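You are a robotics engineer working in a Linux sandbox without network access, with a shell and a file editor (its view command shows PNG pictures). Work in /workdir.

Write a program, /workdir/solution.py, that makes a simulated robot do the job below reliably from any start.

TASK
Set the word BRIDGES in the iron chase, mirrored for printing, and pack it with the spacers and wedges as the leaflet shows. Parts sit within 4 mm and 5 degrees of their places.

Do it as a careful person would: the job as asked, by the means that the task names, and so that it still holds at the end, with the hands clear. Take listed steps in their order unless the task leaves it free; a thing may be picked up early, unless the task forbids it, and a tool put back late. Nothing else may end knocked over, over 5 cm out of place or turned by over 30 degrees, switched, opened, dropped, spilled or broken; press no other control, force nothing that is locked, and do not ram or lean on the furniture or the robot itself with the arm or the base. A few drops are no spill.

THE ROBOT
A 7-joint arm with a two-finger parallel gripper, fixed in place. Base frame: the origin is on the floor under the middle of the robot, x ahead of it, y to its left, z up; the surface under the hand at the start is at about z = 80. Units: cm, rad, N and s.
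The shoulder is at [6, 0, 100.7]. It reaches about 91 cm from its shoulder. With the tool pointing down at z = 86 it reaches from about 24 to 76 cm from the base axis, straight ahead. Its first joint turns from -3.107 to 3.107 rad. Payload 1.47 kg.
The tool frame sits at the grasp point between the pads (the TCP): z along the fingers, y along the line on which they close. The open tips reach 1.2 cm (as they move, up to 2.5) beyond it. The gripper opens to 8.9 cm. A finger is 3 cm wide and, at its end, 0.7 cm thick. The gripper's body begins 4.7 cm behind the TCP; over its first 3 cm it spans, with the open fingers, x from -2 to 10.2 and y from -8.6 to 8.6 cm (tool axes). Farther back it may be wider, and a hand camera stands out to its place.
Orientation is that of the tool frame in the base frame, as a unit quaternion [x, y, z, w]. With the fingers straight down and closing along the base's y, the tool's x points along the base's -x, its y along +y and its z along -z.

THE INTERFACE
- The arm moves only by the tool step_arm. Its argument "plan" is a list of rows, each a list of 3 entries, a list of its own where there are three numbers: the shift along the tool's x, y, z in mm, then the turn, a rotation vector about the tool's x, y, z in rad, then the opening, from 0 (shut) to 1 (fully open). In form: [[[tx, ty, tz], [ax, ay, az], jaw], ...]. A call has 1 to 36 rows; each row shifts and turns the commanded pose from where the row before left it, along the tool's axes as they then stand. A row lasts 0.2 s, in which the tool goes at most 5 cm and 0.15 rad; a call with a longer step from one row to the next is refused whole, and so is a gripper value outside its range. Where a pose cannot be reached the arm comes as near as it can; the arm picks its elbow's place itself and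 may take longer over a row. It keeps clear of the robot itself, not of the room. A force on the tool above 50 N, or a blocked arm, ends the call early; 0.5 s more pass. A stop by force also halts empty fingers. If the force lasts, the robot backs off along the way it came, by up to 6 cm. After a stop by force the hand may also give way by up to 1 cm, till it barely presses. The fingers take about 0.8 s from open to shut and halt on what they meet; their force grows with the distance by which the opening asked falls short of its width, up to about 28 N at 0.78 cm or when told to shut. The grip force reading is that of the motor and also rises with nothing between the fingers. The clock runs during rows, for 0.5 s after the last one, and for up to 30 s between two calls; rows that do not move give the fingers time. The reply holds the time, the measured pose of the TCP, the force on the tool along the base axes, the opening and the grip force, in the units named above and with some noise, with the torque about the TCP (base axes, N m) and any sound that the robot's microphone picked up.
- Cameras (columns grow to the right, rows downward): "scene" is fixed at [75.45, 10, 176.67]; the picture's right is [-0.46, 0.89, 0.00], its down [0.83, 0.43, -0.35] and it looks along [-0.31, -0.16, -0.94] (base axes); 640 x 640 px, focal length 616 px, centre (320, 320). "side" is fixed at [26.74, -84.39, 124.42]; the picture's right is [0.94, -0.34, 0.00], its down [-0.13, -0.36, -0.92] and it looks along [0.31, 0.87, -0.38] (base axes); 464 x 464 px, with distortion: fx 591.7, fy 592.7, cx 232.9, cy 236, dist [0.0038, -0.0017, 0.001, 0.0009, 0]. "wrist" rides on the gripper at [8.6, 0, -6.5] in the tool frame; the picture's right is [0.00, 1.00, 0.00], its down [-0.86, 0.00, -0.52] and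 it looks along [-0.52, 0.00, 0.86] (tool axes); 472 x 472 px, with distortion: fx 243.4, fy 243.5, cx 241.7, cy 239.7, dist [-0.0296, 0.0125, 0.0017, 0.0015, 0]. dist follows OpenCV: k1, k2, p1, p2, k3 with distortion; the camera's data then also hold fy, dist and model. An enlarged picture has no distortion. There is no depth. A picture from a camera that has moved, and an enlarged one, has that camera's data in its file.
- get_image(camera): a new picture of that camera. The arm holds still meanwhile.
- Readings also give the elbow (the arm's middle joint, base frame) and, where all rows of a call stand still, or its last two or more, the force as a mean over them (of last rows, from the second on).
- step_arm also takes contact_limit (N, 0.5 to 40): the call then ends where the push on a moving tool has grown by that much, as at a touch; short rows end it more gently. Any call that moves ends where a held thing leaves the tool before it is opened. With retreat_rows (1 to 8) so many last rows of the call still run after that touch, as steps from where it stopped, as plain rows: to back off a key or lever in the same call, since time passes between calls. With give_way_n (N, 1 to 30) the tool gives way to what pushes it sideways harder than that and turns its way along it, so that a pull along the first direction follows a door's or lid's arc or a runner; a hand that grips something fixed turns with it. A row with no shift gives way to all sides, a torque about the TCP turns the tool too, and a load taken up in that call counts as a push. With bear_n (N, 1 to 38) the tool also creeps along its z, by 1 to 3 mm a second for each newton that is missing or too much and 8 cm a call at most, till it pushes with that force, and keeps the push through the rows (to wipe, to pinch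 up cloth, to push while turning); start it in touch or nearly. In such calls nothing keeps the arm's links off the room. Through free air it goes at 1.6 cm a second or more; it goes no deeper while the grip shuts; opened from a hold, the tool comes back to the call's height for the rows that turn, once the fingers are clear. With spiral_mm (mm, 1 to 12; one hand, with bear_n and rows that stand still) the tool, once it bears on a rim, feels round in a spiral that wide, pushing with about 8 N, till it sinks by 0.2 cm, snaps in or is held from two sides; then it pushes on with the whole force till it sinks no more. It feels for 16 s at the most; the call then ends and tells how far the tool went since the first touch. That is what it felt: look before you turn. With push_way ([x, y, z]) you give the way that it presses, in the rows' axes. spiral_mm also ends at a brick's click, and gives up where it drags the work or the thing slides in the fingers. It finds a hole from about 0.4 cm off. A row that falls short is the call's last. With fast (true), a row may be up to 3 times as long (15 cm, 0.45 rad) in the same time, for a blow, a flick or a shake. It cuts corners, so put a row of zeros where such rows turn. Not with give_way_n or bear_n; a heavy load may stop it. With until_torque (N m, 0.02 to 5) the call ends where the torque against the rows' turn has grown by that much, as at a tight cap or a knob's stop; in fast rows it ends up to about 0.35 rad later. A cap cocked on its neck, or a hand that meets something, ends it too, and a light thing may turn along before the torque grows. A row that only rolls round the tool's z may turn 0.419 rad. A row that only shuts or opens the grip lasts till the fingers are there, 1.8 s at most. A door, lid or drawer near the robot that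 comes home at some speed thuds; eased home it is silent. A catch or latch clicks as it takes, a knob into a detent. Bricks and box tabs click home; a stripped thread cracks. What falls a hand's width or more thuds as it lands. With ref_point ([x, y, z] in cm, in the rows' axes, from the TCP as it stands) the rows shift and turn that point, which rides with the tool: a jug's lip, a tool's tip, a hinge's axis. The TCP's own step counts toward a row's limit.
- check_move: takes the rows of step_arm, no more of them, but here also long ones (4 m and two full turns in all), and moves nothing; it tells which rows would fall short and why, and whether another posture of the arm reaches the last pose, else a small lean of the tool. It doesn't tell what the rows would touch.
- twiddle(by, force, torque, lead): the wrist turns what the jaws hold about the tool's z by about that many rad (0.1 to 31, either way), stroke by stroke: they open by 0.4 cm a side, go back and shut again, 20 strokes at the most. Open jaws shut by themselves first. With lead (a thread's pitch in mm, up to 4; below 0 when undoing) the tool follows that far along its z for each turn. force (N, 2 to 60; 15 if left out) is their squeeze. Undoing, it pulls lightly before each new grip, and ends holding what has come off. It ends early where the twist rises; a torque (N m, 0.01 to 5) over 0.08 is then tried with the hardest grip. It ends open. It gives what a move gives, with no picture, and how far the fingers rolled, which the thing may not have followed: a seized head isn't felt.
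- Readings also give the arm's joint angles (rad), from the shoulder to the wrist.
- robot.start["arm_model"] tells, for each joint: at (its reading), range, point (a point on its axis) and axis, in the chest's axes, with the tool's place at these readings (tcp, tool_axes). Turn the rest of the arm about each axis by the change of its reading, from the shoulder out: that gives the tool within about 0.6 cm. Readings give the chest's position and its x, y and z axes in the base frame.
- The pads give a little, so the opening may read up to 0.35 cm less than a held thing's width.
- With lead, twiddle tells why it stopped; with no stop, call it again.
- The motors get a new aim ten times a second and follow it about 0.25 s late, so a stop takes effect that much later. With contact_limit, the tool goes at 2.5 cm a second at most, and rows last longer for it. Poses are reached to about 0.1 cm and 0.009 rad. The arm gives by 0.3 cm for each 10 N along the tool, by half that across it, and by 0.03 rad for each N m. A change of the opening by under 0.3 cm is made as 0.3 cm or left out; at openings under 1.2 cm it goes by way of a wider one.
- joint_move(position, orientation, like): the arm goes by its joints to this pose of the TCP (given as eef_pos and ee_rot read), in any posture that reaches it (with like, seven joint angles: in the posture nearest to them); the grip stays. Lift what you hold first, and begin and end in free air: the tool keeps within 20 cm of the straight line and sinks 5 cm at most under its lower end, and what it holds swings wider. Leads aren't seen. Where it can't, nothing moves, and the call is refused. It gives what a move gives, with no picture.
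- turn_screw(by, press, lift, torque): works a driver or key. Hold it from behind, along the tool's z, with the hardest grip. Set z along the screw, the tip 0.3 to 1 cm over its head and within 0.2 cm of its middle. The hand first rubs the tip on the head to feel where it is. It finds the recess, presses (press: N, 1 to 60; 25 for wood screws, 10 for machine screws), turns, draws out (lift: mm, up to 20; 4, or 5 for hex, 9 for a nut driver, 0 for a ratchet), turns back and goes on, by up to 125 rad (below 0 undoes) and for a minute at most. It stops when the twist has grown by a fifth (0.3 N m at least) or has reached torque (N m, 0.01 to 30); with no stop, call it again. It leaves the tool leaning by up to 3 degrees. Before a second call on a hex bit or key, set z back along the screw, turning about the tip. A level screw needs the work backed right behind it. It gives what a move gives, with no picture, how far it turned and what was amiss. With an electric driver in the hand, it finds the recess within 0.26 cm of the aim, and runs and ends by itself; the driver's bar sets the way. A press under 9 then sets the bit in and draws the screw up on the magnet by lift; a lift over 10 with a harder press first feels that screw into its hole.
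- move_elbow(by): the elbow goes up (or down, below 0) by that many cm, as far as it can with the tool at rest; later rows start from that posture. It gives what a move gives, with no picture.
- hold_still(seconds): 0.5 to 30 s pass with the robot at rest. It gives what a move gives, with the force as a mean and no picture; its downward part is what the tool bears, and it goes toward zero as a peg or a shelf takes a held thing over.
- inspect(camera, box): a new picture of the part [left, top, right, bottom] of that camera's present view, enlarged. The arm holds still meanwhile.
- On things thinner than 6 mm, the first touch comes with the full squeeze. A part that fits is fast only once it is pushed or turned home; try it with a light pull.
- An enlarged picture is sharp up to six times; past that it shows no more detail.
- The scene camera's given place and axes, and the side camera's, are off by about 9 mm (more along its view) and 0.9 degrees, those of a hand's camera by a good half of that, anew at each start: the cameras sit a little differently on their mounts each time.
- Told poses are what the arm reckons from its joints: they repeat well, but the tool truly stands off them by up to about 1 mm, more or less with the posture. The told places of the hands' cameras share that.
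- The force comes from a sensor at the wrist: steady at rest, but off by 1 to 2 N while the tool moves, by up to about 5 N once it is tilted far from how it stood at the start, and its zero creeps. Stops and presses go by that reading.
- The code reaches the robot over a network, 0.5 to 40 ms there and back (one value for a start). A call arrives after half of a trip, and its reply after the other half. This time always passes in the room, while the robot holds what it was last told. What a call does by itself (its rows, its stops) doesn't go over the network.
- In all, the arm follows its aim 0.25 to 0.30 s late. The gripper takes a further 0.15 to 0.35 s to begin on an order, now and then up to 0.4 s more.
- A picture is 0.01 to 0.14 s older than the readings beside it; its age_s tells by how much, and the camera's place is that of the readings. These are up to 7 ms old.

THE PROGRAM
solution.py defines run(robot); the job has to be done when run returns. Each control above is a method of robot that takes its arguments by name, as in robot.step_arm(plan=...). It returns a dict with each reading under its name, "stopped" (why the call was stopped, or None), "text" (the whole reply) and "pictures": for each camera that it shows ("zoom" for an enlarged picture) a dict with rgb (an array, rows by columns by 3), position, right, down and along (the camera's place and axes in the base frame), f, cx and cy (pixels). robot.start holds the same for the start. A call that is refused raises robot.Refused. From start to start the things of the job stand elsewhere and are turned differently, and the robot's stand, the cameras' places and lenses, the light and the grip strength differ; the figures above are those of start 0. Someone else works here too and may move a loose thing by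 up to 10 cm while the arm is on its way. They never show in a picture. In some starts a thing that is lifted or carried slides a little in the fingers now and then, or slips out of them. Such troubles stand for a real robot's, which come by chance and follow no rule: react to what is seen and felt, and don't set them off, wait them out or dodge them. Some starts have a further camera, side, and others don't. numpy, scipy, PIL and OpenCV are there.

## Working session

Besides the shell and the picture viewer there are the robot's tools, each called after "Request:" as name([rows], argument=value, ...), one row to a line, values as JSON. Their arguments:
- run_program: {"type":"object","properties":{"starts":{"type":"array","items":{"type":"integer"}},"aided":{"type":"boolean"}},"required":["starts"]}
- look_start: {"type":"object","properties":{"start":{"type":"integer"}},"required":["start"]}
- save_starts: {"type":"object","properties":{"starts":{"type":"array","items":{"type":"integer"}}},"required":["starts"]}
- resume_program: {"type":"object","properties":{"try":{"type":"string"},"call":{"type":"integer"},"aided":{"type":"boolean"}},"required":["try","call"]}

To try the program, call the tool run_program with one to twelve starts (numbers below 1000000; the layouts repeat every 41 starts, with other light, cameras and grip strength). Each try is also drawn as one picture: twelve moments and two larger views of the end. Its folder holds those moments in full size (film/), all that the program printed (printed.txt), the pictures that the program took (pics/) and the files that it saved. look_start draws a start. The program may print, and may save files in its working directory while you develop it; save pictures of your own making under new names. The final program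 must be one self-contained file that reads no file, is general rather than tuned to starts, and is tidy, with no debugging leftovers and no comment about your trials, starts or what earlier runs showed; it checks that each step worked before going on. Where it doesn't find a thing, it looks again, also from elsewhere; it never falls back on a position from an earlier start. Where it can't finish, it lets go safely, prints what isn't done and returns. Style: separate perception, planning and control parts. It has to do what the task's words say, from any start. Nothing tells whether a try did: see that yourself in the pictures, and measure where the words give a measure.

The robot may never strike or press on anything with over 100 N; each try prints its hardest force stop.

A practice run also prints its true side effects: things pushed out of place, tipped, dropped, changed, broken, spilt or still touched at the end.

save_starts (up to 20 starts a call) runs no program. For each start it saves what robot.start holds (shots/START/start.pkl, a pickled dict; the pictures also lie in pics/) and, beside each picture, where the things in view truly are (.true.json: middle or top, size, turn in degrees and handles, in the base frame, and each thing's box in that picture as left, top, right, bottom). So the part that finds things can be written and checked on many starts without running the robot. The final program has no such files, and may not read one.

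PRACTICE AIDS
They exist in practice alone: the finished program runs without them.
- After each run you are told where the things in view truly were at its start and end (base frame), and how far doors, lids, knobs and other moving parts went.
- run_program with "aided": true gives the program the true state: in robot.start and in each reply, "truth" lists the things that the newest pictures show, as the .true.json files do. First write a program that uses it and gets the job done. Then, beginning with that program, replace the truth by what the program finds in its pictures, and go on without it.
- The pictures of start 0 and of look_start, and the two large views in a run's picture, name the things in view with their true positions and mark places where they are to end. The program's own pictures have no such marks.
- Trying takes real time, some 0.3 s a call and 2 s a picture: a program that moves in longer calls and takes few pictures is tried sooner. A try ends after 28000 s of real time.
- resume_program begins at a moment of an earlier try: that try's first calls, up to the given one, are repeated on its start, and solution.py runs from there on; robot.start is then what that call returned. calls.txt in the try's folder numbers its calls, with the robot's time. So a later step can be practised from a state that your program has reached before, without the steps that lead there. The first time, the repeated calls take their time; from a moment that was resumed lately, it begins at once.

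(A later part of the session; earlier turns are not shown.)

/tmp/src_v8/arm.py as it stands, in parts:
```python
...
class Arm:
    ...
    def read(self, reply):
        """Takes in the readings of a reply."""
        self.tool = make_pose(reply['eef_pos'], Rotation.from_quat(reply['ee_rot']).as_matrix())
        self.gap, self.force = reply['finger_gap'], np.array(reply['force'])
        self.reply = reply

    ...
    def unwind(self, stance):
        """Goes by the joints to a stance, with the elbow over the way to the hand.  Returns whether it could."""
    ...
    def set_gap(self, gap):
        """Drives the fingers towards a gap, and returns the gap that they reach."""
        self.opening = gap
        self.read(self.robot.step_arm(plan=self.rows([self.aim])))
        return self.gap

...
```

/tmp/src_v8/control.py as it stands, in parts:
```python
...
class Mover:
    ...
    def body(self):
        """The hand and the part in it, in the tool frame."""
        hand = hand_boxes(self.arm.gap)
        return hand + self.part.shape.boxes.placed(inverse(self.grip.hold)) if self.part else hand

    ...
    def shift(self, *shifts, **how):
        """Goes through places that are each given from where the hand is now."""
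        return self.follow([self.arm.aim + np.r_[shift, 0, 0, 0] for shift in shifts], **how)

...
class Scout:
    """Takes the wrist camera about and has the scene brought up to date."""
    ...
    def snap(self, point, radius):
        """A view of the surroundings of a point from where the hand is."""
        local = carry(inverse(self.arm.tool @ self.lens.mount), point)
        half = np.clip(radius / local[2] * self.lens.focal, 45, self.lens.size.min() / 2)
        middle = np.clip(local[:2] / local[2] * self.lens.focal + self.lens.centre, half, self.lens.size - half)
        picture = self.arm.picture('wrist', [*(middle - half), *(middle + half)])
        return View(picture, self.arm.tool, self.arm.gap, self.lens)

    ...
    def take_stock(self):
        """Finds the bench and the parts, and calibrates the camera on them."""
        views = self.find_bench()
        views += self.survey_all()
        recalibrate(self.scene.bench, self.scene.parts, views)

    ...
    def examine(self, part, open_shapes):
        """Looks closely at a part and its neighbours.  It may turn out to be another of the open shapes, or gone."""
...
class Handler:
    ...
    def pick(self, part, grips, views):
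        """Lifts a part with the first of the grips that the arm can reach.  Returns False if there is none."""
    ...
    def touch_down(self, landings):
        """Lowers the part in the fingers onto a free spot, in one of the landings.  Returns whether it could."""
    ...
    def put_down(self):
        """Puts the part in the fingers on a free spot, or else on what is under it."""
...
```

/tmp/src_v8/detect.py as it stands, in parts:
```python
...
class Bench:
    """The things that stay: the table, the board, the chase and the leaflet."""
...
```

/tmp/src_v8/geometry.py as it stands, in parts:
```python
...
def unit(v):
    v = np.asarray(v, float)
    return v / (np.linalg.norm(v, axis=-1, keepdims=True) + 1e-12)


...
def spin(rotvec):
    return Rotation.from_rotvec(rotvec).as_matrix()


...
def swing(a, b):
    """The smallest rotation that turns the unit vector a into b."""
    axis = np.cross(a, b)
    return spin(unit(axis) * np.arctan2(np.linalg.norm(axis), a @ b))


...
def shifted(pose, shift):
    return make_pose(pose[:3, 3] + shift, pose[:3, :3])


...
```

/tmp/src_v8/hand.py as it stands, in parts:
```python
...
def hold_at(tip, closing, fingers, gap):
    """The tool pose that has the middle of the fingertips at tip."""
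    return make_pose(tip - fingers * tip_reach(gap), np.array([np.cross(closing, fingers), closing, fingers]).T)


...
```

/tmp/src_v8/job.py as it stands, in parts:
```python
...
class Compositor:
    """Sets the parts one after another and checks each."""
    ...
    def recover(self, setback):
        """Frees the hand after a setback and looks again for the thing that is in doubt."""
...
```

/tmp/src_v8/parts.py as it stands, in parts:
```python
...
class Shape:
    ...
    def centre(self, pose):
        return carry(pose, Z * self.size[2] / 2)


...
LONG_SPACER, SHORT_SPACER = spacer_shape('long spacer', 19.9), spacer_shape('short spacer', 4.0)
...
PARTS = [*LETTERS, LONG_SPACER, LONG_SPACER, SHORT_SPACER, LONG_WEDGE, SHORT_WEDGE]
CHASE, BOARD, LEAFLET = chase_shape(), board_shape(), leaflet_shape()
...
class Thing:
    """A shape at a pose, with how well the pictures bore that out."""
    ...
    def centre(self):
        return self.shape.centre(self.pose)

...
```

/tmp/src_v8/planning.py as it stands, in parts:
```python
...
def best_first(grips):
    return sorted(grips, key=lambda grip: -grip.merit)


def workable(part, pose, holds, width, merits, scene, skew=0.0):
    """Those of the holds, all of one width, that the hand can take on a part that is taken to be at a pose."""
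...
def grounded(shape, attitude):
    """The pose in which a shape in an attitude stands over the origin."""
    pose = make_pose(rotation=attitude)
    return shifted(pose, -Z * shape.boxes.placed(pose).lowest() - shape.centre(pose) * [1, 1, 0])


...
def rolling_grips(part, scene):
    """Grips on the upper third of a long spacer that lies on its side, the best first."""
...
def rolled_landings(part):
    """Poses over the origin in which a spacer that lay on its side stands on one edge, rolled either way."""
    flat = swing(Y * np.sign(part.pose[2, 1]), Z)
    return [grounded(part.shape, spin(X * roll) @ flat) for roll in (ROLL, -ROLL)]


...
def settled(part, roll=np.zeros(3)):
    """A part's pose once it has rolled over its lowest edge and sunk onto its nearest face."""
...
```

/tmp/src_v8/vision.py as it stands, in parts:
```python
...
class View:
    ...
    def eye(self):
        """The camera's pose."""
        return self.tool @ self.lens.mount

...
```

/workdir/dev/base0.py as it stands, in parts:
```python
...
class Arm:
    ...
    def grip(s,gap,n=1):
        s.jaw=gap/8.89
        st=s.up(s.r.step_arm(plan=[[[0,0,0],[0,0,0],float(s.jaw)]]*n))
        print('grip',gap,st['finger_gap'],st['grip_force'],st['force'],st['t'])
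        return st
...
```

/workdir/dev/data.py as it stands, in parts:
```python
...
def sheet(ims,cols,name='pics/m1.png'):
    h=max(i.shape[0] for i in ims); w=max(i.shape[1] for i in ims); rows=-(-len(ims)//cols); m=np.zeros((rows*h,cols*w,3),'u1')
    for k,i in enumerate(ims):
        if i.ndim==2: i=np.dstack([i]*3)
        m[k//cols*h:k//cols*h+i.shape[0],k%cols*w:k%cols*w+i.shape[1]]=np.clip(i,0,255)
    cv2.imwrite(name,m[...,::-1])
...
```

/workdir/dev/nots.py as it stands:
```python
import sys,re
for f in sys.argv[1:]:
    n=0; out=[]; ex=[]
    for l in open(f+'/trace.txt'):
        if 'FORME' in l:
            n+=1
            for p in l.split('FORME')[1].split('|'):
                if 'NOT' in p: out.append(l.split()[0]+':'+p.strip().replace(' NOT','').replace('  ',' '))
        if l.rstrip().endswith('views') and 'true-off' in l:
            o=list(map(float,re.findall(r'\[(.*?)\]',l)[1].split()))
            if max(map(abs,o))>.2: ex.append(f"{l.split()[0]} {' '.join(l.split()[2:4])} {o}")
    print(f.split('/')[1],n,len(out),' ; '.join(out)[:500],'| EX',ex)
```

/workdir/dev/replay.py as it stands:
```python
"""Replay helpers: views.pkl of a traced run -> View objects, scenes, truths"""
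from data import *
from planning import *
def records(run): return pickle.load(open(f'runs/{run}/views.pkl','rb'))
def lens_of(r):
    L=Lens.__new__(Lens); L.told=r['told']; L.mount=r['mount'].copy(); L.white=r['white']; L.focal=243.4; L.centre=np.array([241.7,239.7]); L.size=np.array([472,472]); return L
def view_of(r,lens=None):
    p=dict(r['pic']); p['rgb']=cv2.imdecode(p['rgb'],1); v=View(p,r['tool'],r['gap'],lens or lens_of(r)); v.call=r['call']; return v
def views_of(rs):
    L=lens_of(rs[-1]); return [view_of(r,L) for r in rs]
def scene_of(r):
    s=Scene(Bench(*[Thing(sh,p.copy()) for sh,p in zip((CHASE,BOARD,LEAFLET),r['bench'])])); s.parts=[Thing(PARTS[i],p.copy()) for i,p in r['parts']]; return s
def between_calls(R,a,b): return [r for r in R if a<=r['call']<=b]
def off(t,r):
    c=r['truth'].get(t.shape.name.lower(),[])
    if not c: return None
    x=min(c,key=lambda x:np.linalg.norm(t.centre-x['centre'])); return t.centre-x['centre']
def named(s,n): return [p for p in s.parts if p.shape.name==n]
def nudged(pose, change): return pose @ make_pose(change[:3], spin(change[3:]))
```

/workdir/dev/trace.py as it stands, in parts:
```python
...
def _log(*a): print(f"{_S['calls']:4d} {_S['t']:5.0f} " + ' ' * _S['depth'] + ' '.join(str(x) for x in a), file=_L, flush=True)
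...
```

Request:
run_program(starts=[82,84,92,99,102,105], aided=true)

```text
start 82: the program ran to its end; ended at 1078 s after 774 calls; force stops 0; side effects: none; picture: runs/029_start82/film.png
truly, at the start (base frame, cm): long spacer middle [60.6, -32.8, 82.3], turned -90.0 degrees; letter b block middle [49.6, 14.4, 82.7], turned -86.0 degrees; letter r block middle [67.2, 19.2, 81.2], turned 167.0 degrees; letter i block middle [56.9, 6.6, 82.7], turned 81.0 degrees; letter d block middle [41.6, 24.5, 81.2], turned 109.0 degrees; letter g block middle [49.6, 7.9, 82.7], turned -87.0 degrees; letter e block middle [58.2, 24.3, 82.7], turned 71.0 degrees; letter s block middle [45.1, -36.8, 82.7], turned -126.0 degrees; short spacer middle [49.0, -23.5, 82.3], turned 108.0 degrees; long spacer middle [55.9, -32.8, 82.3], turned -90.0 degrees; short wedge middle [47.5, -1.6, 83.4], turned -90.0 degrees; long wedge middle [47.5, -14.1, 83.4], turned -90.0 degrees; typesetting board middle [54.1, -9.1, 80.7], turned -90.0 degrees; iron chase middle [57.3, -9.1, 82.1], turned -90.0 degrees; loan card middle [58.0, 30.0, 80.1], turned -180.0 degrees
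truly, at the end (base frame, cm): long spacer middle [60.8, -9.1, 82.7], turned -90.0 degrees; letter b block middle [58.1, -17.8, 83.1], turned -90.0 degrees; letter r block middle [58.1, -15.1, 83.1], turned -90.0 degrees; letter i block middle [58.1, -13.1, 83.1], turned 90.0 degrees; letter d block middle [58.1, -11.1, 83.1], turned -90.0 degrees; letter g block middle [58.1, -8.2, 83.1], turned -90.0 degrees; letter e block middle [58.1, -5.7, 83.1], turned -90.0 degrees; letter s block middle [58.1, -3.4, 83.1], turned -90.0 degrees; short spacer middle [58.1, -1.5, 82.7], turned 0.0 degrees; long spacer middle [55.4, -9.1, 82.7], turned -90.0 degrees; short wedge middle [58.0, 0.1, 83.8], turned -180.0 degrees; long wedge middle [54.0, -9.2, 83.8], turned 90.0 degrees; typesetting board middle [54.1, -9.1, 80.7], turned -90.0 degrees; iron chase middle [57.3, -9.1, 82.1], turned -90.0 degrees; printing forme leaflet middle [74.4, -10.5, 93.3], turned -90.0 degrees; loan card middle [58.0, 30.0, 80.1], turned -180.0 degrees
truly, parts that move: label printer print key slides from 0 (shut) to 3 (open) mm: -0 at the start, -0 to -0 on the way, -0 at the end; embossing press lever turns from 0 (shut) to 48 (open) degrees: -0 at the start, -0 to -0 on the way, -0 at the end; label printer x key slides from 0 (shut) to 3 (open) mm: -0 at the start, -0 to -0 on the way, -0 at the end
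chaos long spacer
Looking again: the long spacer slipped out.
chaos short spacer
Looking again: the short spacer slipped out.
chaos long wedge
Looking again: the long wedge slipped out.
chaos short wedge
Looking again: the short wedge slipped out.
BRIDGES is set and packed.
calls 774 t 1077.6 cpu 184 MB 276

start 84: the program ran to its end; ended at 1358 s after 1005 calls; force stops 0; side effects: none; picture: runs/029_start84/film.png
truly, at the start (base frame, cm): long spacer middle [65.6, -27.8, 82.3], turned -90.0 degrees; letter b block middle [52.2, 24.1, 82.7], turned -50.0 degrees; letter r block middle [58.2, 27.8, 82.7], turned 137.0 degrees; letter i block middle [60.5, 15.9, 82.7], turned -170.0 degrees; letter d block middle [47.8, 29.4, 81.9], turned 86.0 degrees; letter g block middle [50.1, 14.0, 82.7], turned 96.0 degrees; letter e block middle [72.2, 23.2, 81.2], turned -63.0 degrees; letter s block middle [50.9, -36.6, 82.7], turned 34.0 degrees; short spacer middle [55.3, -27.8, 82.3], turned -128.0 degrees; long spacer middle [60.9, -27.8, 82.3], turned -90.0 degrees; short wedge middle [54.4, -21.6, 83.4], turned 163.0 degrees; long wedge middle [52.5, -9.1, 83.4], turned -90.0 degrees; typesetting board middle [59.1, -4.1, 80.7], turned -90.0 degrees; iron chase middle [62.3, -4.1, 82.1], turned -90.0 degrees; printing forme leaflet middle [79.4, -5.5, 93.3], turned -90.0 degrees
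truly, at the end (base frame, cm): long spacer middle [65.8, -4.1, 82.7], turned -90.0 degrees; letter b block middle [63.1, -12.8, 83.1], turned -90.0 degrees; letter r block middle [63.1, -10.1, 83.1], turned -90.0 degrees; letter i block middle [63.1, -8.1, 83.1], turned -90.0 degrees; letter d block middle [63.1, -6.1, 83.1], turned -90.0 degrees; letter g block middle [63.1, -3.2, 83.1], turned -90.0 degrees; letter e block middle [63.1, -0.7, 83.1], turned -90.0 degrees; letter s block middle [63.1, 1.7, 83.1], turned 90.0 degrees; short spacer middle [63.1, 3.5, 82.7], turned 0.0 degrees; long spacer middle [60.4, -4.1, 82.7], turned -89.0 degrees; short wedge middle [62.9, 5.2, 83.8], turned 0.0 degrees; long wedge middle [59.0, -4.1, 83.8], turned -90.0 degrees; typesetting board middle [59.1, -4.1, 80.7], turned -90.0 degrees; iron chase middle [62.3, -4.1, 82.1], turned -90.0 degrees; printing forme leaflet middle [79.4, -5.5, 93.3], turned -90.0 degrees
truly, parts that move: label printer print key slides from 0 (shut) to 3 (open) mm: -0 at the start, -0 to -0 on the way, -0 at the end; hole punch lever turns from 0 (shut) to 48 (open) degrees: -0 at the start, -0 to -0 on the way, -0 at the end
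chaos letter S
Looking again: the letter S slipped out.
Looking again: the long spacer slipped out.
chaos long wedge
Looking again: the long wedge slipped out.
Looking again: the long wedge slipped out.
chaos long wedge
Looking again: the long wedge slipped out.
Looking again: the long wedge slipped out.
chaos short wedge
Looking again: the short wedge slipped out.
BRIDGES is set and packed.
calls 1005 t 1358.2 cpu 236 MB 276

start 92: the program ran to its end; ended at 1393 s after 1022 calls; force stops 0; side effects: none; picture: runs/029_start92/film.png
truly, at the start (base frame, cm): long spacer middle [55.6, -22.8, 82.3], turned -90.0 degrees; letter b block middle [39.8, 25.8, 82.7], turned 66.0 degrees; letter r block middle [62.3, 24.0, 81.2], turned -15.0 degrees; letter i block middle [54.6, 19.4, 82.7], turned -141.0 degrees; letter d block middle [37.9, 37.6, 81.2], turned 167.0 degrees; letter g block middle [44.6, 17.9, 82.7], turned -87.0 degrees; letter e block middle [50.9, 34.3, 82.7], turned 12.0 degrees; letter s block middle [37.9, -36.4, 81.2], turned 83.0 degrees; short spacer middle [45.3, -15.6, 82.3], turned -116.0 degrees; long spacer middle [50.9, -22.8, 82.3], turned -90.0 degrees; short wedge middle [39.9, -13.4, 83.4], turned -77.0 degrees; long wedge middle [42.5, -4.1, 83.4], turned -90.0 degrees; booklet middle [55.0, -46.0, 80.3], turned -97.0 degrees; booklet middle [55.0, -46.0, 80.1], turned -86.0 degrees; typesetting board middle [49.1, 0.9, 80.7], turned -90.0 degrees; iron chase middle [52.3, 0.9, 82.1], turned -90.0 degrees
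truly, at the end (base frame, cm): long spacer middle [55.8, 1.0, 82.7], turned -90.0 degrees; letter b block middle [53.1, -7.8, 83.1], turned -90.0 degrees; letter r block middle [53.1, -5.1, 83.1], turned -90.0 degrees; letter i block middle [53.1, -3.1, 83.1], turned -90.0 degrees; letter d block middle [53.1, -1.1, 83.1], turned -90.0 degrees; letter g block middle [53.1, 1.8, 83.1], turned -90.0 degrees; letter e block middle [53.1, 4.4, 83.1], turned -90.0 degrees; letter s block middle [53.1, 6.7, 83.1], turned -90.0 degrees; short spacer middle [53.1, 8.5, 82.7], turned -180.0 degrees; long spacer middle [50.4, 1.0, 82.7], turned -89.0 degrees; short wedge middle [53.0, 10.2, 83.8], turned 0.0 degrees; long wedge middle [48.9, 0.9, 83.8], turned -90.0 degrees; iron chase middle [52.3, 0.9, 82.1], turned -90.0 degrees; typesetting board middle [49.1, 0.9, 80.7], turned -90.0 degrees; printing forme leaflet middle [69.4, -0.5, 93.3], turned -90.0 degrees
truly, parts that move: label printer print key slides from 0 (shut) to 3 (open) mm: -0 at the start, -0 to -0 on the way, -0 at the end; embossing press lever turns from 0 (shut) to 48 (open) degrees: -0 at the start, -0 to -0 on the way, -0 at the end
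chaos letter B
Looking again: the letter B slipped out.
Looking again: the letter R slipped out.
Looking again: the letter D slipped out.
Looking again: the letter E slipped out.
Looking again: the letter S slipped out.
chaos letter S
Looking again: the letter S slipped out.
Looking again: the long spacer slipped out.
chaos long wedge
Looking again: the long wedge slipped out.
BRIDGES is set and packed.
calls 1022 t 1392.6 cpu 231 MB 277

start 99: the program ran to its end; ended at 1118 s after 790 calls; force stops 0; side effects: none; picture: runs/029_start99/film.png
truly, at the start (base frame, cm): long spacer middle [55.6, -32.8, 82.3], turned -90.0 degrees; letter b block middle [40.1, 16.9, 82.7], turned -132.0 degrees; letter r block middle [61.1, 22.8, 81.9], turned -117.0 degrees; letter i block middle [52.8, 11.2, 82.7], turned 9.0 degrees; letter d block middle [44.6, 27.3, 81.9], turned 43.0 degrees; letter g block middle [40.4, 10.0, 82.7], turned 61.0 degrees; letter e block middle [52.4, 21.9, 82.7], turned -95.0 degrees; letter s block middle [43.5, -36.8, 82.7], turned 40.0 degrees; short spacer middle [45.9, -24.3, 82.3], turned -122.0 degrees; long spacer middle [50.9, -32.8, 82.3], turned -90.0 degrees; short wedge middle [42.5, -1.6, 83.4], turned -90.0 degrees; long wedge middle [42.5, -14.1, 83.4], turned -90.0 degrees; iron chase middle [52.3, -9.1, 82.1], turned -90.0 degrees; typesetting board middle [49.1, -9.1, 80.7], turned -90.0 degrees; printing forme leaflet middle [69.4, -10.5, 93.3], turned -90.0 degrees
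truly, at the end (base frame, cm): long spacer middle [55.8, -9.1, 82.7], turned -90.0 degrees; letter b block middle [53.1, -17.8, 83.1], turned -90.0 degrees; letter r block middle [53.1, -15.2, 83.1], turned -90.0 degrees; letter i block middle [53.1, -13.1, 83.1], turned -90.0 degrees; letter d block middle [53.1, -11.1, 83.1], turned -90.0 degrees; letter g block middle [53.1, -8.2, 83.1], turned -90.0 degrees; letter e block middle [53.1, -5.7, 83.1], turned -90.0 degrees; letter s block middle [53.1, -3.4, 83.1], turned 90.0 degrees; short spacer middle [53.1, -1.5, 82.7], turned 180.0 degrees; long spacer middle [50.4, -9.1, 82.7], turned -89.0 degrees; short wedge middle [53.0, 0.1, 83.8], turned 0.0 degrees; long wedge middle [48.9, -9.2, 83.8], turned -90.0 degrees; iron chase middle [52.3, -9.1, 82.1], turned -90.0 degrees; typesetting board middle [49.1, -9.1, 80.7], turned -90.0 degrees; printing forme leaflet middle [69.4, -10.5, 93.3], turned -90.0 degrees; loan card middle [53.0, 30.0, 80.1], turned 180.0 degrees
truly, parts that move: label printer print key slides from 0 (shut) to 3 (open) mm: -0 at the start, -0 to -0 on the way, -0 at the end; embossing press lever turns from 0 (shut) to 48 (open) degrees: -0 at the start, -0 to -0 on the way, -0 at the end
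chaos short spacer
Looking again: the short spacer slipped out.
chaos short wedge
Looking again: the short wedge slipped out.
chaos short wedge
Looking again: the short wedge slipped out.
BRIDGES is set and packed.
calls 790 t 1118.2 cpu 260 MB 281

start 102: the program ran to its end; ended at 2106 s after 1367 calls; force stops 0; side effects: none; picture: runs/029_start102/film.png
truly, at the start (base frame, cm): long spacer middle [70.6, -27.8, 82.3], turned -90.0 degrees; letter b block middle [59.1, 22.1, 82.7], turned 107.0 degrees; letter r block middle [72.4, 20.8, 82.7], turned -162.0 degrees; letter i block middle [65.2, 16.8, 82.7], turned 22.0 degrees; letter d block middle [49.3, 25.3, 81.2], turned -67.0 degrees; letter g block middle [60.2, 14.5, 82.7], turned -174.0 degrees; letter e block middle [78.9, 21.5, 81.2], turned -5.0 degrees; letter s block middle [60.8, -40.2, 81.9], turned -41.0 degrees; short spacer middle [60.7, -21.0, 82.3], turned 93.0 degrees; long spacer middle [65.9, -27.8, 82.3], turned -90.0 degrees; short wedge middle [57.5, 3.4, 83.4], turned -90.0 degrees; long wedge middle [55.8, -21.4, 83.4], turned -60.0 degrees; loan card middle [68.0, 35.0, 80.1], turned 180.0 degrees; typesetting board middle [64.1, -4.1, 80.7], turned -90.0 degrees
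truly, at the end (base frame, cm): long spacer middle [49.8, -32.1, 80.6], turned -90.0 degrees; letter b block middle [68.1, -12.8, 83.1], turned -90.0 degrees; letter r block middle [68.1, -10.2, 83.1], turned -90.0 degrees; letter i block middle [68.1, -8.2, 83.1], turned 90.0 degrees; letter d block middle [68.1, -6.1, 83.1], turned -90.0 degrees; letter g block middle [68.1, -3.3, 83.1], turned -90.0 degrees; letter e block middle [68.1, -0.7, 83.1], turned -90.0 degrees; letter s block middle [68.1, 1.6, 83.1], turned -90.0 degrees; short spacer middle [68.1, 3.5, 82.7], turned 180.0 degrees; long spacer middle [70.8, -4.1, 82.7], turned -90.0 degrees; short wedge middle [57.5, 3.4, 83.4], turned -90.0 degrees; long wedge middle [55.8, -21.4, 83.4], turned -60.0 degrees; typesetting board middle [64.1, -4.1, 80.7], turned -90.0 degrees; iron chase middle [67.3, -4.1, 82.1], turned -90.0 degrees
truly, parts that move: label printer print key slides from 0 (shut) to 3 (open) mm: -0 at the start, -0 to -0 on the way, -0 at the end; embossing press lever turns from 0 (shut) to 48 (open) degrees: -0 at the start, -0 to -0 on the way, -0 at the end
chaos long spacer
Looking again: the long spacer slipped out.
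chaos long spacer
Looking again: the long spacer slipped out.
chaos letter D
Looking again: the letter D slipped out.
chaos letter G
Looking again: the letter G slipped out.
Looking again: the fingers did not close on the long spacer as they should.
Looking again: the fingers did not close on the long spacer as they should.
Not in place: near spacer, long wedge, short wedge.
calls 1367 t 2106.2 cpu 285 MB 276

start 105: the program ran to its end; ended at 1277 s after 921 calls; force stops 0; side effects: none; picture: runs/029_start105/film.png
truly, at the start (base frame, cm): long spacer middle [64.2, -23.3, 82.3], turned -89.0 degrees; letter b block middle [49.7, 29.2, 82.7], turned 135.0 degrees; letter r block middle [67.0, 34.1, 82.7], turned 9.0 degrees; letter i block middle [60.2, 19.2, 82.7], turned -76.0 degrees; letter d block middle [50.8, 38.1, 81.2], turned -95.0 degrees; letter g block middle [50.4, 19.7, 82.7], turned 148.0 degrees; letter e block middle [71.8, 27.5, 81.1], turned 53.0 degrees; letter s block middle [50.1, -20.2, 82.7], turned -6.0 degrees; short spacer middle [54.4, -32.9, 82.3], turned 21.0 degrees; long spacer middle [60.9, -22.8, 82.3], turned -90.0 degrees; short wedge middle [52.5, 8.4, 83.4], turned -90.0 degrees; long wedge middle [52.5, -4.1, 83.4], turned -90.0 degrees; typesetting board middle [59.1, 0.9, 80.7], turned -90.0 degrees; iron chase middle [62.3, 0.9, 82.1], turned -90.0 degrees
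truly, at the end (base frame, cm): long spacer middle [60.4, 1.0, 82.7], turned -89.0 degrees; letter b block middle [63.1, -7.8, 83.1], turned -90.0 degrees; letter r block middle [63.1, -5.1, 83.1], turned -90.0 degrees; letter i block middle [63.1, -3.1, 83.1], turned -90.0 degrees; letter d block middle [63.1, -1.1, 83.1], turned -90.0 degrees; letter g block middle [63.1, 1.8, 83.1], turned -90.0 degrees; letter e block middle [63.1, 4.3, 83.1], turned -90.0 degrees; letter s block middle [63.1, 6.6, 83.1], turned -90.0 degrees; short spacer middle [63.1, 8.5, 82.7], turned 0.0 degrees; long spacer middle [65.8, 0.9, 82.7], turned -90.0 degrees; short wedge middle [63.0, 10.1, 83.8], turned 180.0 degrees; long wedge middle [59.0, 0.8, 83.8], turned -90.0 degrees; typesetting board middle [59.1, 0.9, 80.7], turned -90.0 degrees; iron chase middle [62.3, 0.9, 82.1], turned -90.0 degrees; printing forme leaflet middle [79.4, -0.5, 93.3], turned -90.0 degrees
truly, parts that move: label printer print key slides from 0 (shut) to 3 (open) mm: -0 at the start, -0 to -0 on the way, -0 at the end; embossing press lever turns from 0 (shut) to 48 (open) degrees: -0 at the start, -0 to -0 on the way, -0 at the end
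chaos long spacer
Looking again: the long spacer slipped out.
chaos long spacer
Looking again: the long spacer slipped out.
chaos long spacer
Looking again: the long spacer slipped out.
chaos letter R
Looking again: the letter R slipped out.
BRIDGES is set and packed.
calls 921 t 1277.2 cpu 244 MB 274
```

```bash
cd /workdir; python3 dev/nots.py runs/029*; grep -n "advance near spacer" runs/029_start102/trace.txt | head -3; grep -n "CHAOS" runs/029_start102/trace.txt
```

```text
029_start102 12 3 353:R -0.06,-0.47 ; 466:D -3.68,-1.96,z0.26 [ 49. -80. 49.] ; 581:G -5.68,-2.77,z0.48 [-12. -3. -34.] | EX []
029_start105 19 6 145:far spacer -0.47,-1.73,z0.49 [-1. 3. -1.] ; 164:far spacer -0.42,-0.00,z0.55 [-0. 3. 0.] ; 208:far spacer -0.00,-0.75,z0.69 [-0. 2. 1.] ; 255:far spacer -0.37,-1.95,z0.51 [-1. 3. -0.] ; 446:R -0.04,-0.60 m0.65 ; 745:D 0.08,-0.34 | EX ['151 long spacer [0.11, 0.04, -0.29]', '261 long spacer [0.13, -0.07, -0.24]', '620 letter S [1.92, 38.45, -0.12]', '635 letter S [1.91, 38.59, -0.11]']
029_start82 15 1 145:far spacer 6.22,-1.51,z0.71 [-1. -4. 1.] | EX []
029_start84 16 0  | EX []
029_start92 16 1 197:B -14.13,-5.92,z0.91 [-0. 0. 62.] | EX []
029_start99 15 1 298:D 0.02,-0.37 | EX []
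395: 773  1073 advance near spacer long spacer
408: 798  1127 advance near spacer long spacer
420: 820  1163 advance near spacer long spacer
33: 118   154    CHAOS drop long spacer [ 70.6  -27.11  90.72  -1.57  -0.26  -0.  ]
63: 163   202    CHAOS drop long spacer [ 70.72 -27.    90.67  -1.59  -0.26   0.  ]
208: 429   589   CHAOS drop letter D [66.86 -5.14 90.84  1.57  0.    0.  ]
269: 544   764   CHAOS drop letter G [65.71  0.78 88.34  1.31 -0.   -0.  ]
```

```bash
cd /workdir; n=$(grep -n "advance near spacer" runs/029_start102/trace.txt | head -1 | cut -d: -f1); sed -n "$n,+75p" runs/029_start102/trace.txt | cut -c1-175 | grep -v "letter \|wedge \[" 
```

```text
 773  1073 advance near spacer long spacer
 773  1073  examine long spacer
 779  1084   long spacer [ 49.56 -32.08  80.62] yaw 90 tilt 90 m0.80/24 true-off [-0.04  0.02  0.02] yaw -90.0 tilt 90 2 views
 779  1084  pick long spacer
 779  1084   False
 779  1084  set_aside long spacer near spacer
 779  1084   pick long spacer
 785  1096    > 13r lim 4 at [49.57, -32.09, 83.23] F [0.4, -0.2, -0.1] gap 2.82 
 787  1098    gap 1.6 open 2.8 stance [ 49.57 -32.08  86.26   1.57   0.    -0.  ] q [-1.7  1.   1.4  1.8 -1.   1.3 -1.6]
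 787  1098   roll_over
 790  1108    > 9r lim 4 at [48.33, -32.11, 83.67] F [0.3, -0.3, -0.3] gap 1.6 
 791  1110    > 19r lim 2 at [48.32, -32.16, 83.18] F [0.2, -0.5, 1.1] gap 1.6 stopped in row 11: the force on the tool changed by as much as was asked; the commanded pose now
 798  1127 joint_move [ 0.  -0.4 -0.   1.9  0.   1.7  0. ]
 798  1127 advance near spacer long spacer
 798  1127  examine long spacer
 804  1134   long spacer [ 49.57 -32.19  80.66] yaw -90 tilt 90 m0.80/23 true-off [-0.03  0.01  0.06] yaw 90.0 tilt 90 2 views
 804  1134  pick long spacer
 804  1134   False
 804  1134  set_aside long spacer near spacer
 804  1134   pick long spacer
 810  1146    > 13r lim 4 at [49.62, -32.18, 83.29] F [0.7, -0.1, 0.0] gap 2.82 
 812  1148    gap 1.6 open 2.8 stance [ 49.58 -32.21  86.31  -1.57  -0.     0.  ] q [ 0.3  0.6 -1.1  1.9  0.7  1.1  0.5]
 812  1148   roll_over
 815  1152    > 9r lim 4 at [48.33, -32.03, 83.71] F [0.4, -0.1, -0.3] gap 1.6 
 816  1155    > 18r lim 2 at [48.32, -32.06, 83.25] F [0.2, 0.3, 0.7] gap 1.6 stopped in row 11: the force on the tool changed by as much as was asked; the commanded pose now 
 820  1163 advance near spacer long spacer
 820  1163  examine long spacer
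 826  1169   long spacer [ 49.9  -32.09  80.63] yaw -90 tilt 90 m0.83/24 true-off [-0.    0.01  0.03] yaw 90.0 tilt 90 2 views
 826  1169  pick long spacer
 826  1169   False
 826  1169  set_aside long spacer near spacer
 826  1169   pick long spacer
 832  1179    > 13r lim 4 at [49.92, -32.09, 83.29] F [0.7, 0.1, 0.0] gap 2.82 
 834  1182    gap 1.6 open 2.8 stance [ 49.92 -32.09  86.28  -1.57   0.    -0.  ] q [-1.   0.4  0.4  1.9 -0.2  0.9  1.1]
 834  1182   roll_over
 837  1186    > 9r lim 4 at [48.3, -32.17, 83.7] F [0.4, -0.2, -0.4] gap 1.6 
 838  1189    > 18r lim 2 at [48.26, -32.13, 83.23] F [0.4, 0.4, 0.6] gap 1.6 stopped in row 12: the force on the tool changed by as much as was asked; the commanded pose now 
 842  1197 advance near spacer long spacer
 842  1197  examine long spacer
 848  1203   long spacer [ 49.41 -32.15  80.61] yaw 90 tilt 90 m0.82/23 true-off [ 0.01 -0.05  0.01] yaw 90.0 tilt 90 2 views
 848  1203  pick long spacer
 848  1203   False
 848  1203  set_aside long spacer near spacer
 848  1203   pick long spacer
 854  1218    > 13r lim 4 at [49.4, -32.12, 83.2] F [0.5, 0.1, -0.4] gap 2.82 
 856  1220    gap 1.6 open 2.8 stance [ 49.38 -32.12  86.22   1.56  -0.    -0.  ] q [-2.9 -0.6  2.2  1.9  0.5  1.  -2.6]
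 856  1220   roll_over
 859  1230    > 9r lim 4 at [48.36, -32.14, 83.61] F [0.4, 0.0, -0.5] gap 1.6 
 860  1232    > 18r lim 2 at [48.37, -32.12, 83.16] F [0.5, -0.1, -0.2] gap 1.6 stopped in row 11: the force on the tool changed by as much as was asked; the commanded pose no
 867  1248 joint_move [ 0.  -0.4  0.   1.9 -0.   1.7  0. ]
 867  1248 advance near spacer long spacer
 867  1248  examine long spacer
 873  1254   long spacer [ 49.43 -32.08  80.64] yaw 90 tilt 90 m0.79/22 true-off [-0.07  0.02  0.04] yaw -90.0 tilt 90 2 views
 873  1254  pick long spacer
 873  1254   False
 873  1254  set_aside long spacer near spacer
 873  1254   pick long spacer
 879  1266    > 13r lim 4 at [49.49, -32.09, 83.26] F [0.5, 0.1, 0.1] gap 2.82 
 881  1269    gap 1.6 open 2.8 stance [ 49.46 -32.06  86.27   1.58  -0.     0.  ] q [-0.1  0.4 -0.6  1.9  0.3  0.9 -2.4]
 881  1269   roll_over
 884  1278    > 9r lim 4 at [48.32, -32.15, 83.64] F [0.4, 0.0, -0.5] gap 1.6 
 885  1281    > 19r lim 2 at [48.31, -32.15, 83.22] F [0.5, -0.1, 0.2] gap 1.6 stopped in row 11: the force on the tool changed by as much as was asked; the commanded pose now
 889  1289 advance near spacer long spacer
 889  1289  examine long spacer
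 895  1295   long spacer [ 49.79 -32.09  80.63] yaw 90 tilt 90 m0.79/22 true-off [-0.01  0.01  0.03] yaw 90.0 tilt 90 2 views
 895  1295  pick long spacer
 895  1295   False
 895  1295  set_aside long spacer near spacer
 895  1295   pick long spacer
 901  1310    > 13r lim 4 at [49.82, -32.11, 83.23] F [0.7, 0.1, -0.1] gap 2.82 
 903  1312    gap 1.6 open 2.8 stance [ 49.79 -32.1   86.27   1.57  -0.     0.  ] q [-1.4  0.5  0.9  1.9 -0.5  1.  -1.9]
 903  1312   roll_over
 906  1322    > 9r lim 4 at [48.37, -32.08, 83.67] F [0.4, 0.0, -0.3] gap 1.6 
 907  1324    > 19r lim 2 at [48.36, -32.11, 83.21] F [0.4, -0.2, 0.3] gap 1.6 stopped in row 11: the force on the tool changed by as much as was asked; the commanded pose now
 911  1332 advance near spacer long spacer
 911  1332  examine long spacer
```

```bash
cd /workdir; cat build.py; grep -n "roll_over" runs/0[12]*/trace.txt | awk -F: '{print $1}' | uniq -c; grep -n "long spacer \[" runs/029_start102/trace.txt | sed -n 1,12p | cut -c1-150; for r in 015_start4 029_start84 029_start92 029_start105; do grep -A8 "roll_over" runs/$r/trace.txt | cut -c1-150 | head -12; done
```

```text
"""usage: build.py module... (files in src/ or paths) -> solution.py"""
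import sys,re,os
mods='head geometry hand parts vision detect planning arm control job'.split()+[f'dev/{m}.py' for m in sys.argv[1:]]
out=[]
for m in mods:
    s=open(m if os.path.exists(m) and m.endswith('.py') else f'src/{m}.py').read()
    s=re.sub(r'^from \w+ import \*\n','',s,flags=re.M)
    out.append(s.strip('\n'))
open('solution.py','w').write('\n\n\n'.join(out)+'\n')
import py_compile; py_compile.compile('solution.py',cfile='/tmp/x.pyc',doraise=True); print(len(open('solution.py').readlines()),'lines')
import dis,builtins,types,tempfile
os.chdir(tempfile.mkdtemp()); code=compile('\n\n\n'.join(out),'solution.py','exec'); G={'__name__':'solution'}; sys.modules['solution']=types.ModuleType('solution'); exec(code,G)
def names(c):
    yield from (i.argval for i in dis.get_instructions(c) if i.opname=='LOAD_GLOBAL')
    for k in c.co_consts:
        if isinstance(k,types.CodeType): yield from names(k)
print('undefined:',{n for n in names(code) if n not in G and not hasattr(builtins,n)})
      2 runs/015_start4/trace.txt
      2 runs/017_start3/trace.txt
      1 runs/017_start8/trace.txt
      1 runs/018_start11/trace.txt
     22 runs/029_start102/trace.txt
9: 101   102  long spacer [ 65.86 -27.79  82.34] yaw 90 tilt 0 m0.84/17 true-off [-0.04  0.01  0.04] yaw -90.0 tilt 0
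10: 101   102  long spacer [ 70.57 -27.79  82.37] yaw 90 tilt 1 m0.79/17 true-off [-0.03  0.01  0.07] yaw -90.0 tilt 0
22: 107   138   long spacer [ 70.59 -27.77  82.27] yaw 90 tilt 0 m0.88/26 true-off [-0.01  0.03 -0.03] yaw -90.0 tilt 0 2 views
32: 116   153    held [ 0.   -0.   -0.01] [-0.   0.1 -0. ] long spacer [ 70.62 -27.76  85.28] yaw 90 tilt 0 m0.87/8 true-off [ 0.02  0.04 -0.02] yaw -
33: 118   154    CHAOS drop long spacer [ 70.6  -27.11  90.72  -1.57  -0.26  -0.  ]
39: 146   177   long spacer [ 65.89 -27.8   82.28] yaw 90 tilt 0 m0.81/19 true-off [-0.01 -0.   -0.02] yaw -90.0 tilt 0
48: 146   177   long spacer [ 70.67 -27.65  82.26] yaw 89 tilt 0 m0.87/18 true-off [-0.03 -0.05 -0.04] yaw -91.0 tilt 0
52: 152   187   long spacer [ 70.7  -27.64  82.26] yaw 89 tilt 0 m0.88/26 true-off [-0.   -0.04 -0.04] yaw -91.0 tilt 0 2 views
62: 161   200    held [-0.   -0.   -0.01] [ 0.  0. -0.] long spacer [ 70.71 -27.64  85.34] yaw 89 tilt 0 m0.86/7 true-off [0.01 0.06 0.04] yaw -91.0 t
63: 163   202    CHAOS drop long spacer [ 70.72 -27.    90.67  -1.59  -0.26   0.  ]
69: 191   225   long spacer [ 65.88 -27.8   82.28] yaw 90 tilt 0 m0.75/17 true-off [-0.02  0.   -0.02] yaw -90.0 tilt 0
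78: 191   225   long spacer [ 72.14 -27.63  82.09] yaw -92 tilt 91 m0.80/20 true-off [ 0.04 -0.03 -0.01] yaw -92.0 tilt 90
 159   185   roll_over
 162   194    > 9r lim 4 at [40.84, 6.9, 83.81] F [-0.5, 0.4, 0.0] gap 1.59 
 163   197    > 19r lim 2 at [40.8, 6.89, 83.26] F [-0.5, 0.8, 0.3] gap 1.59 stopped in row 11: the force on the tool changed by as much as was asked;
 167   205 advance far spacer long spacer
 167   205  examine long spacer
 173   212   long spacer [ 55.89 -32.74  82.29] yaw 90 tilt 0 m0.85/24 true-off [-0.01  0.06 -0.01] yaw -90.0 tilt 0 2 views
 173   212  pick long spacer
 179   219   > 13r lim 4 at [55.9, -32.75, 84.94] F [-0.3, 0.1, 0.2] gap 2.48 
 181   222   gap 1.29 open 2.5 stance [ 55.9  -32.73  87.91   1.57   0.     0.  ] q [-0.6  0.5  0.   1.6  0.   1.  -2.2]
--
 840  1067   roll_over
 843  1072    > 9r lim 4 at [51.01, 15.78, 85.16] F [-1.1, -0.8, 0.0] gap 1.59 
```

```bash
cd /workdir; cat > dev/mkprobe.py <<'E'
"""usage: mkprobe.py run call body.py -> dev/probe.py (practice: scene taken from a record, then the body's probe(c))"""
from replay import *
import sys
r=between_calls(records(sys.argv[1]),0,int(sys.argv[2]))[-1]
D=dict(mount=r['mount'].tolist(),white=r['white'].tolist(),bench=[p.tolist() for p in r['bench']],parts=[(i,p.tolist()) for i,p in r['parts']])
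open('dev/probe.py','w').write(f'''from job import *
_D = {D!r}
def _stock(s):
    s.lens.mount, s.lens.white = np.array(_D['mount']), np.float32(_D['white'])
    s.scene.bench = Bench(*[Thing(sh, np.array(p)) for sh, p in zip((CHASE, BOARD, LEAFLET), _D['bench'])])
    s.scene.parts = [Thing(PARTS[i], np.array(p)) for i, p in _D['parts']]
Scout.take_stock = _stock
'''+(open(sys.argv[3]).read() if len(sys.argv)>3 else ''))
E
cat > dev/x1.py <<'E'
def _peek(c, tag):
    c.scout.snap(c.arm.tool[:3, 3] + 2.3 * c.arm.tool[:3, 2], 5)
    x = min(_S['truth']['long spacer'], key=lambda x: np.linalg.norm(c.arm.tool[:3, 3] - x['centre']))
    _log('PEEK', tag, x['centre'], x['tilt'], 'tool', c.arm.tool[:3, 3], 'gap', c.arm.gap); return x
def _probe(c):
    c.scout.take_stock(); h, m, arm = c.handler, c.mover, c.arm
    part = min(c.scene.parts, key=lambda p: p.centre[2] + 9 * (p.shape is not LONG_SPACER))
    m.unwind()
    views = c.scout.examine(part, [])
    h.pick(part, rolling_grips(part, c.scene), views); _peek(c, 'lifted')
    m.grip.opening = m.grip.width + 0.3
    h.touch_down(rolled_landings(part)); _peek(c, 'down')
    way = -unit(arm.tool[:3, 2] * [1, 1, 0]); _log('way', way); m.part = None
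    arm.set_gap(m.grip.opening); _peek(c, 'open')
    for k in range(2): m.shift(0.25 * way + 0.14 * Z, step=0.1); _peek(c, 'a')
    for k in range(3): m.shift(0.33 * way + 0.04 * Z, step=0.1); _peek(c, 'b')
    m.shift(2.5 * Z, step=0.5); _peek(c, 'up')
Compositor.work = _probe
E
python3 dev/mkprobe.py 029_start102 779 dev/x1.py && python3 build.py trace probe; sed -n 776,780p runs/029_start102/calls.txt
```

```text
2568 lines
undefined: set()
776 1079.7 s inspect
777 1079.8 s check_move
778 1084.0 s step_arm
779 1084.0 s inspect
780 1086.6 s check_move
```

Request:
resume_program(try="029_start102", call=778, aided=true)

```text
start 102: the program ran to its end; ended at 1141 s after 42 calls; force stops 0; side effects: none; picture: runs/030_start102/film.png
truly, at the start (base frame, cm): long spacer middle [70.6, -27.8, 82.3], turned -90.0 degrees; letter b block middle [59.1, 22.1, 82.7], turned 107.0 degrees; letter r block middle [72.4, 20.8, 82.7], turned -162.0 degrees; letter i block middle [65.2, 16.8, 82.7], turned 22.0 degrees; letter d block middle [49.3, 25.3, 81.2], turned -67.0 degrees; letter g block middle [60.2, 14.5, 82.7], turned -174.0 degrees; letter e block middle [78.9, 21.5, 81.2], turned -5.0 degrees; letter s block middle [60.8, -40.2, 81.9], turned -41.0 degrees; short spacer middle [60.7, -21.0, 82.3], turned 93.0 degrees; long spacer middle [65.9, -27.8, 82.3], turned -90.0 degrees; short wedge middle [57.5, 3.4, 83.4], turned -90.0 degrees; long wedge middle [55.8, -21.4, 83.4], turned -60.0 degrees; loan card middle [68.0, 35.0, 80.1], turned 180.0 degrees; typesetting board middle [64.1, -4.1, 80.7], turned -90.0 degrees
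truly, at the end (base frame, cm): long spacer middle [49.6, -32.1, 80.6], turned 90.0 degrees; letter b block middle [68.1, -12.8, 83.1], turned -90.0 degrees; letter r block middle [68.1, -10.2, 83.1], turned -90.0 degrees; letter i block middle [68.1, -8.2, 83.1], turned 90.0 degrees; letter d block middle [68.1, -6.1, 83.1], turned -90.0 degrees; letter g block middle [68.1, -3.3, 83.1], turned -90.0 degrees; letter e block middle [68.1, -0.7, 83.1], turned -90.0 degrees; letter s block middle [68.1, 1.6, 83.1], turned -90.0 degrees; short spacer middle [68.1, 3.5, 82.7], turned 180.0 degrees; long spacer middle [70.8, -4.1, 82.7], turned -90.0 degrees; short wedge middle [57.5, 3.4, 83.4], turned -90.0 degrees; long wedge middle [55.8, -21.4, 83.4], turned -60.0 degrees; typesetting board middle [64.1, -4.1, 80.7], turned -90.0 degrees; iron chase middle [67.3, -4.1, 82.1], turned -90.0 degrees
truly, parts that move: label printer print key slides from 0 (shut) to 3 (open) mm: -0 at the start, -0 to -0 on the way, -0 at the end; embossing press lever turns from 0 (shut) to 48 (open) degrees: -0 at the start, -0 to -0 on the way, -0 at the end
Not in place: near spacer, long wedge, short wedge.
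calls 40 t 1140.9 cpu 4 MB 120
```

```bash
cd /workdir; grep "PEEK\|way\|>" runs/030_start102/trace.txt | cut -c1-150; cat > dev/v7.py <<'E'
from replay import *
import sys
R=records(sys.argv[1]); V=views_of(R[int(sys.argv[2]):int(sys.argv[3])]); sheet([cv2.resize(np.uint8(255*(v.rgb/255)**.6),None,fx=.7,fy=.7) for v in V],4)
E
python3 dev/v7.py 030_start102 3 11
```

```text
  15  1111  > 13r lim 4 at [49.49, -32.07, 83.21] F [0.4, -0.1, -0.2] gap 2.82 
  18  1114 PEEK lifted [49.5, -32.1, 83.6] 91 tool [ 49.48 -32.12  86.22] gap 1.6
  21  1123 > 9r lim 4 at [48.26, -32.12, 83.64] F [0.2, -0.3, -0.4] gap 1.6 
  22  1126 > 19r lim 2 at [48.29, -32.12, 83.18] F [0.4, -0.2, 0.0] gap 1.6 stopped in row 11: the force on the tool changed by as much as was asked; 
  24  1127 PEEK down [49.6, -32.1, 81.0] 120 tool [ 48.29 -32.12  83.18] gap 1.6
  24  1127 way [-1. -0.  0.]
  26  1128 PEEK open [49.6, -32.1, 80.6] 90 tool [ 48.29 -32.15  83.18] gap 1.89
  28  1130 PEEK a [49.6, -32.1, 80.6] 90 tool [ 47.95 -32.09  83.27] gap 1.89
  30  1131 PEEK a [49.6, -32.1, 80.6] 90 tool [ 47.76 -32.1   83.49] gap 1.89
  32  1133 PEEK b [49.6, -32.1, 80.6] 90 tool [ 47.44 -32.12  83.48] gap 1.89
  34  1134 PEEK b [49.6, -32.1, 80.6] 90 tool [ 47.1  -32.09  83.48] gap 1.89
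  36  1136 PEEK b [49.6, -32.1, 80.6] 90 tool [ 46.77 -32.15  83.58] gap 1.89
  38  1138 PEEK up [49.6, -32.1, 80.6] 90 tool [ 46.78 -32.14  86.01] gap 1.89
```

View /workdir/pics/m1.png

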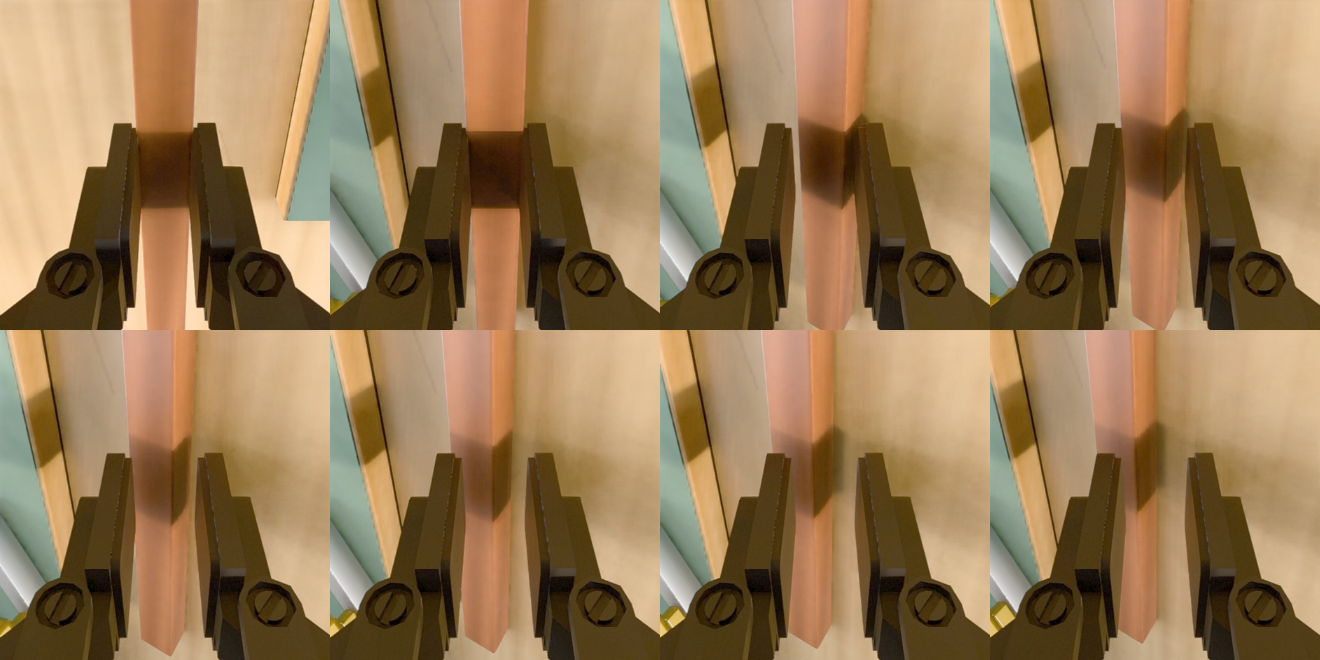

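```bash
cd /workdir; cat > dev/x2.py <<'E'
def _peek(c, tag=None):
    c.scout.snap(c.arm.tool[:3, 3] + 2.3 * c.arm.tool[:3, 2], 5)
    return min(_S['truth']['long spacer'], key=lambda x: np.linalg.norm(c.arm.tool[:3, 3] - x['centre']))
def _roll(c, part, roll, play, depth, path):
    h, m, arm = c.handler, c.mover, c.arm
    if arm.wound_up: m.unwind()
    views = c.scout.examine(part, [])
    side = abs(part.pose[2, 1]) > .9; k = 1 if side else 2
    up = np.eye(3)[k] * np.sign(part.pose[2, k]); cl = Z if side else Y; width, high = (1.6, 1.3) if side else (1.3, 1.6)
    holds = [hold_at(0.8 * Z + (high / 2 - depth) * up, s * cl, -up, width) for s in (1, -1)]
    if not h.pick(part, best_first(workable(part, part.pose, np.array(holds), width, np.zeros(2), c.scene)), views): _log('RESULT no pick'); return
    m.grip.opening = width + play
    if not h.touch_down([shifted(grounded(part.shape, spin(X * r) @ swing(up, Z)), 0.25 * Z) for r in (roll, -roll)]):
        _log('RESULT no landing', roll, depth); h.put_down(); return
    a = _peek(c); z = arm.tool[2, 3]
    way = -unit(arm.tool[:3, 2] * [1, 1, 0]); m.part = None
    arm.set_gap(m.grip.opening); b = _peek(c); f = arm.force.copy()
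    m.shift(*[p * way + q * Z for p, q in path], step=0.1); m.shift(2.5 * Z, step=0.5); e = _peek(c)
    _log('RESULT', 'side' if side else 'up', roll, play, depth, 'gap', arm.gap, f, *[f"{x['centre']} {x['tilt']} |" for x in (a, b, e)])
    part.pose = settled(part, np.cross(Z, way) * (np.pi / 2 - roll))
    if abs(e['tilt'] - 90) < 10: 
        if abs(part.pose[2, 1]) < .9: part.pose = settled(part, np.cross(Z, way) * -np.pi / 2)
    elif abs(part.pose[2, 1]) > .9: part.pose = settled(part, np.cross(Z, way) * -np.pi / 2)
    part.pose = shifted(part.pose, np.array(e['centre']) - part.centre)
def _probe(c):
    c.scout.take_stock(); c.mover.unwind()
    part = min(c.scene.parts, key=lambda p: p.centre[2] + 9 * (p.shape is not LONG_SPACER))
    P = [(0.5, 0.28), (1.5, 0.4)]; Q = [(0.4, 0.12), (1.4, 0.4)]
    for v in [(.75, .3, .45, P), (.75, .15, .45, Q), (.75, .15, .33, Q), (.75, .15, .57, Q), (.85, .15, .45, Q), (.65, .15, .45, Q), (.75, .3, .33, Q), (.75, .3, .57, Q), (.85, .3, .33, Q), (.85, .3, .57, Q)]:
        try:
            for _ in range(2):
                if abs(part.pose[2, 1]) < .9: _roll(c, part, .85, .3, .45, Q)
            _roll(c, part, *v)
        except Setback as e:
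            _log('RESULT setback', e); c.recover(e); part = min(c.scene.parts, key=lambda p: p.centre[0] + 99 * (p.shape is not LONG_SPACER))
Compositor.work = _probe
E
python3 dev/mkprobe.py 029_start102 779 dev/x2.py && python3 build.py trace probe
```

```text
2586 lines
undefined: set()
```

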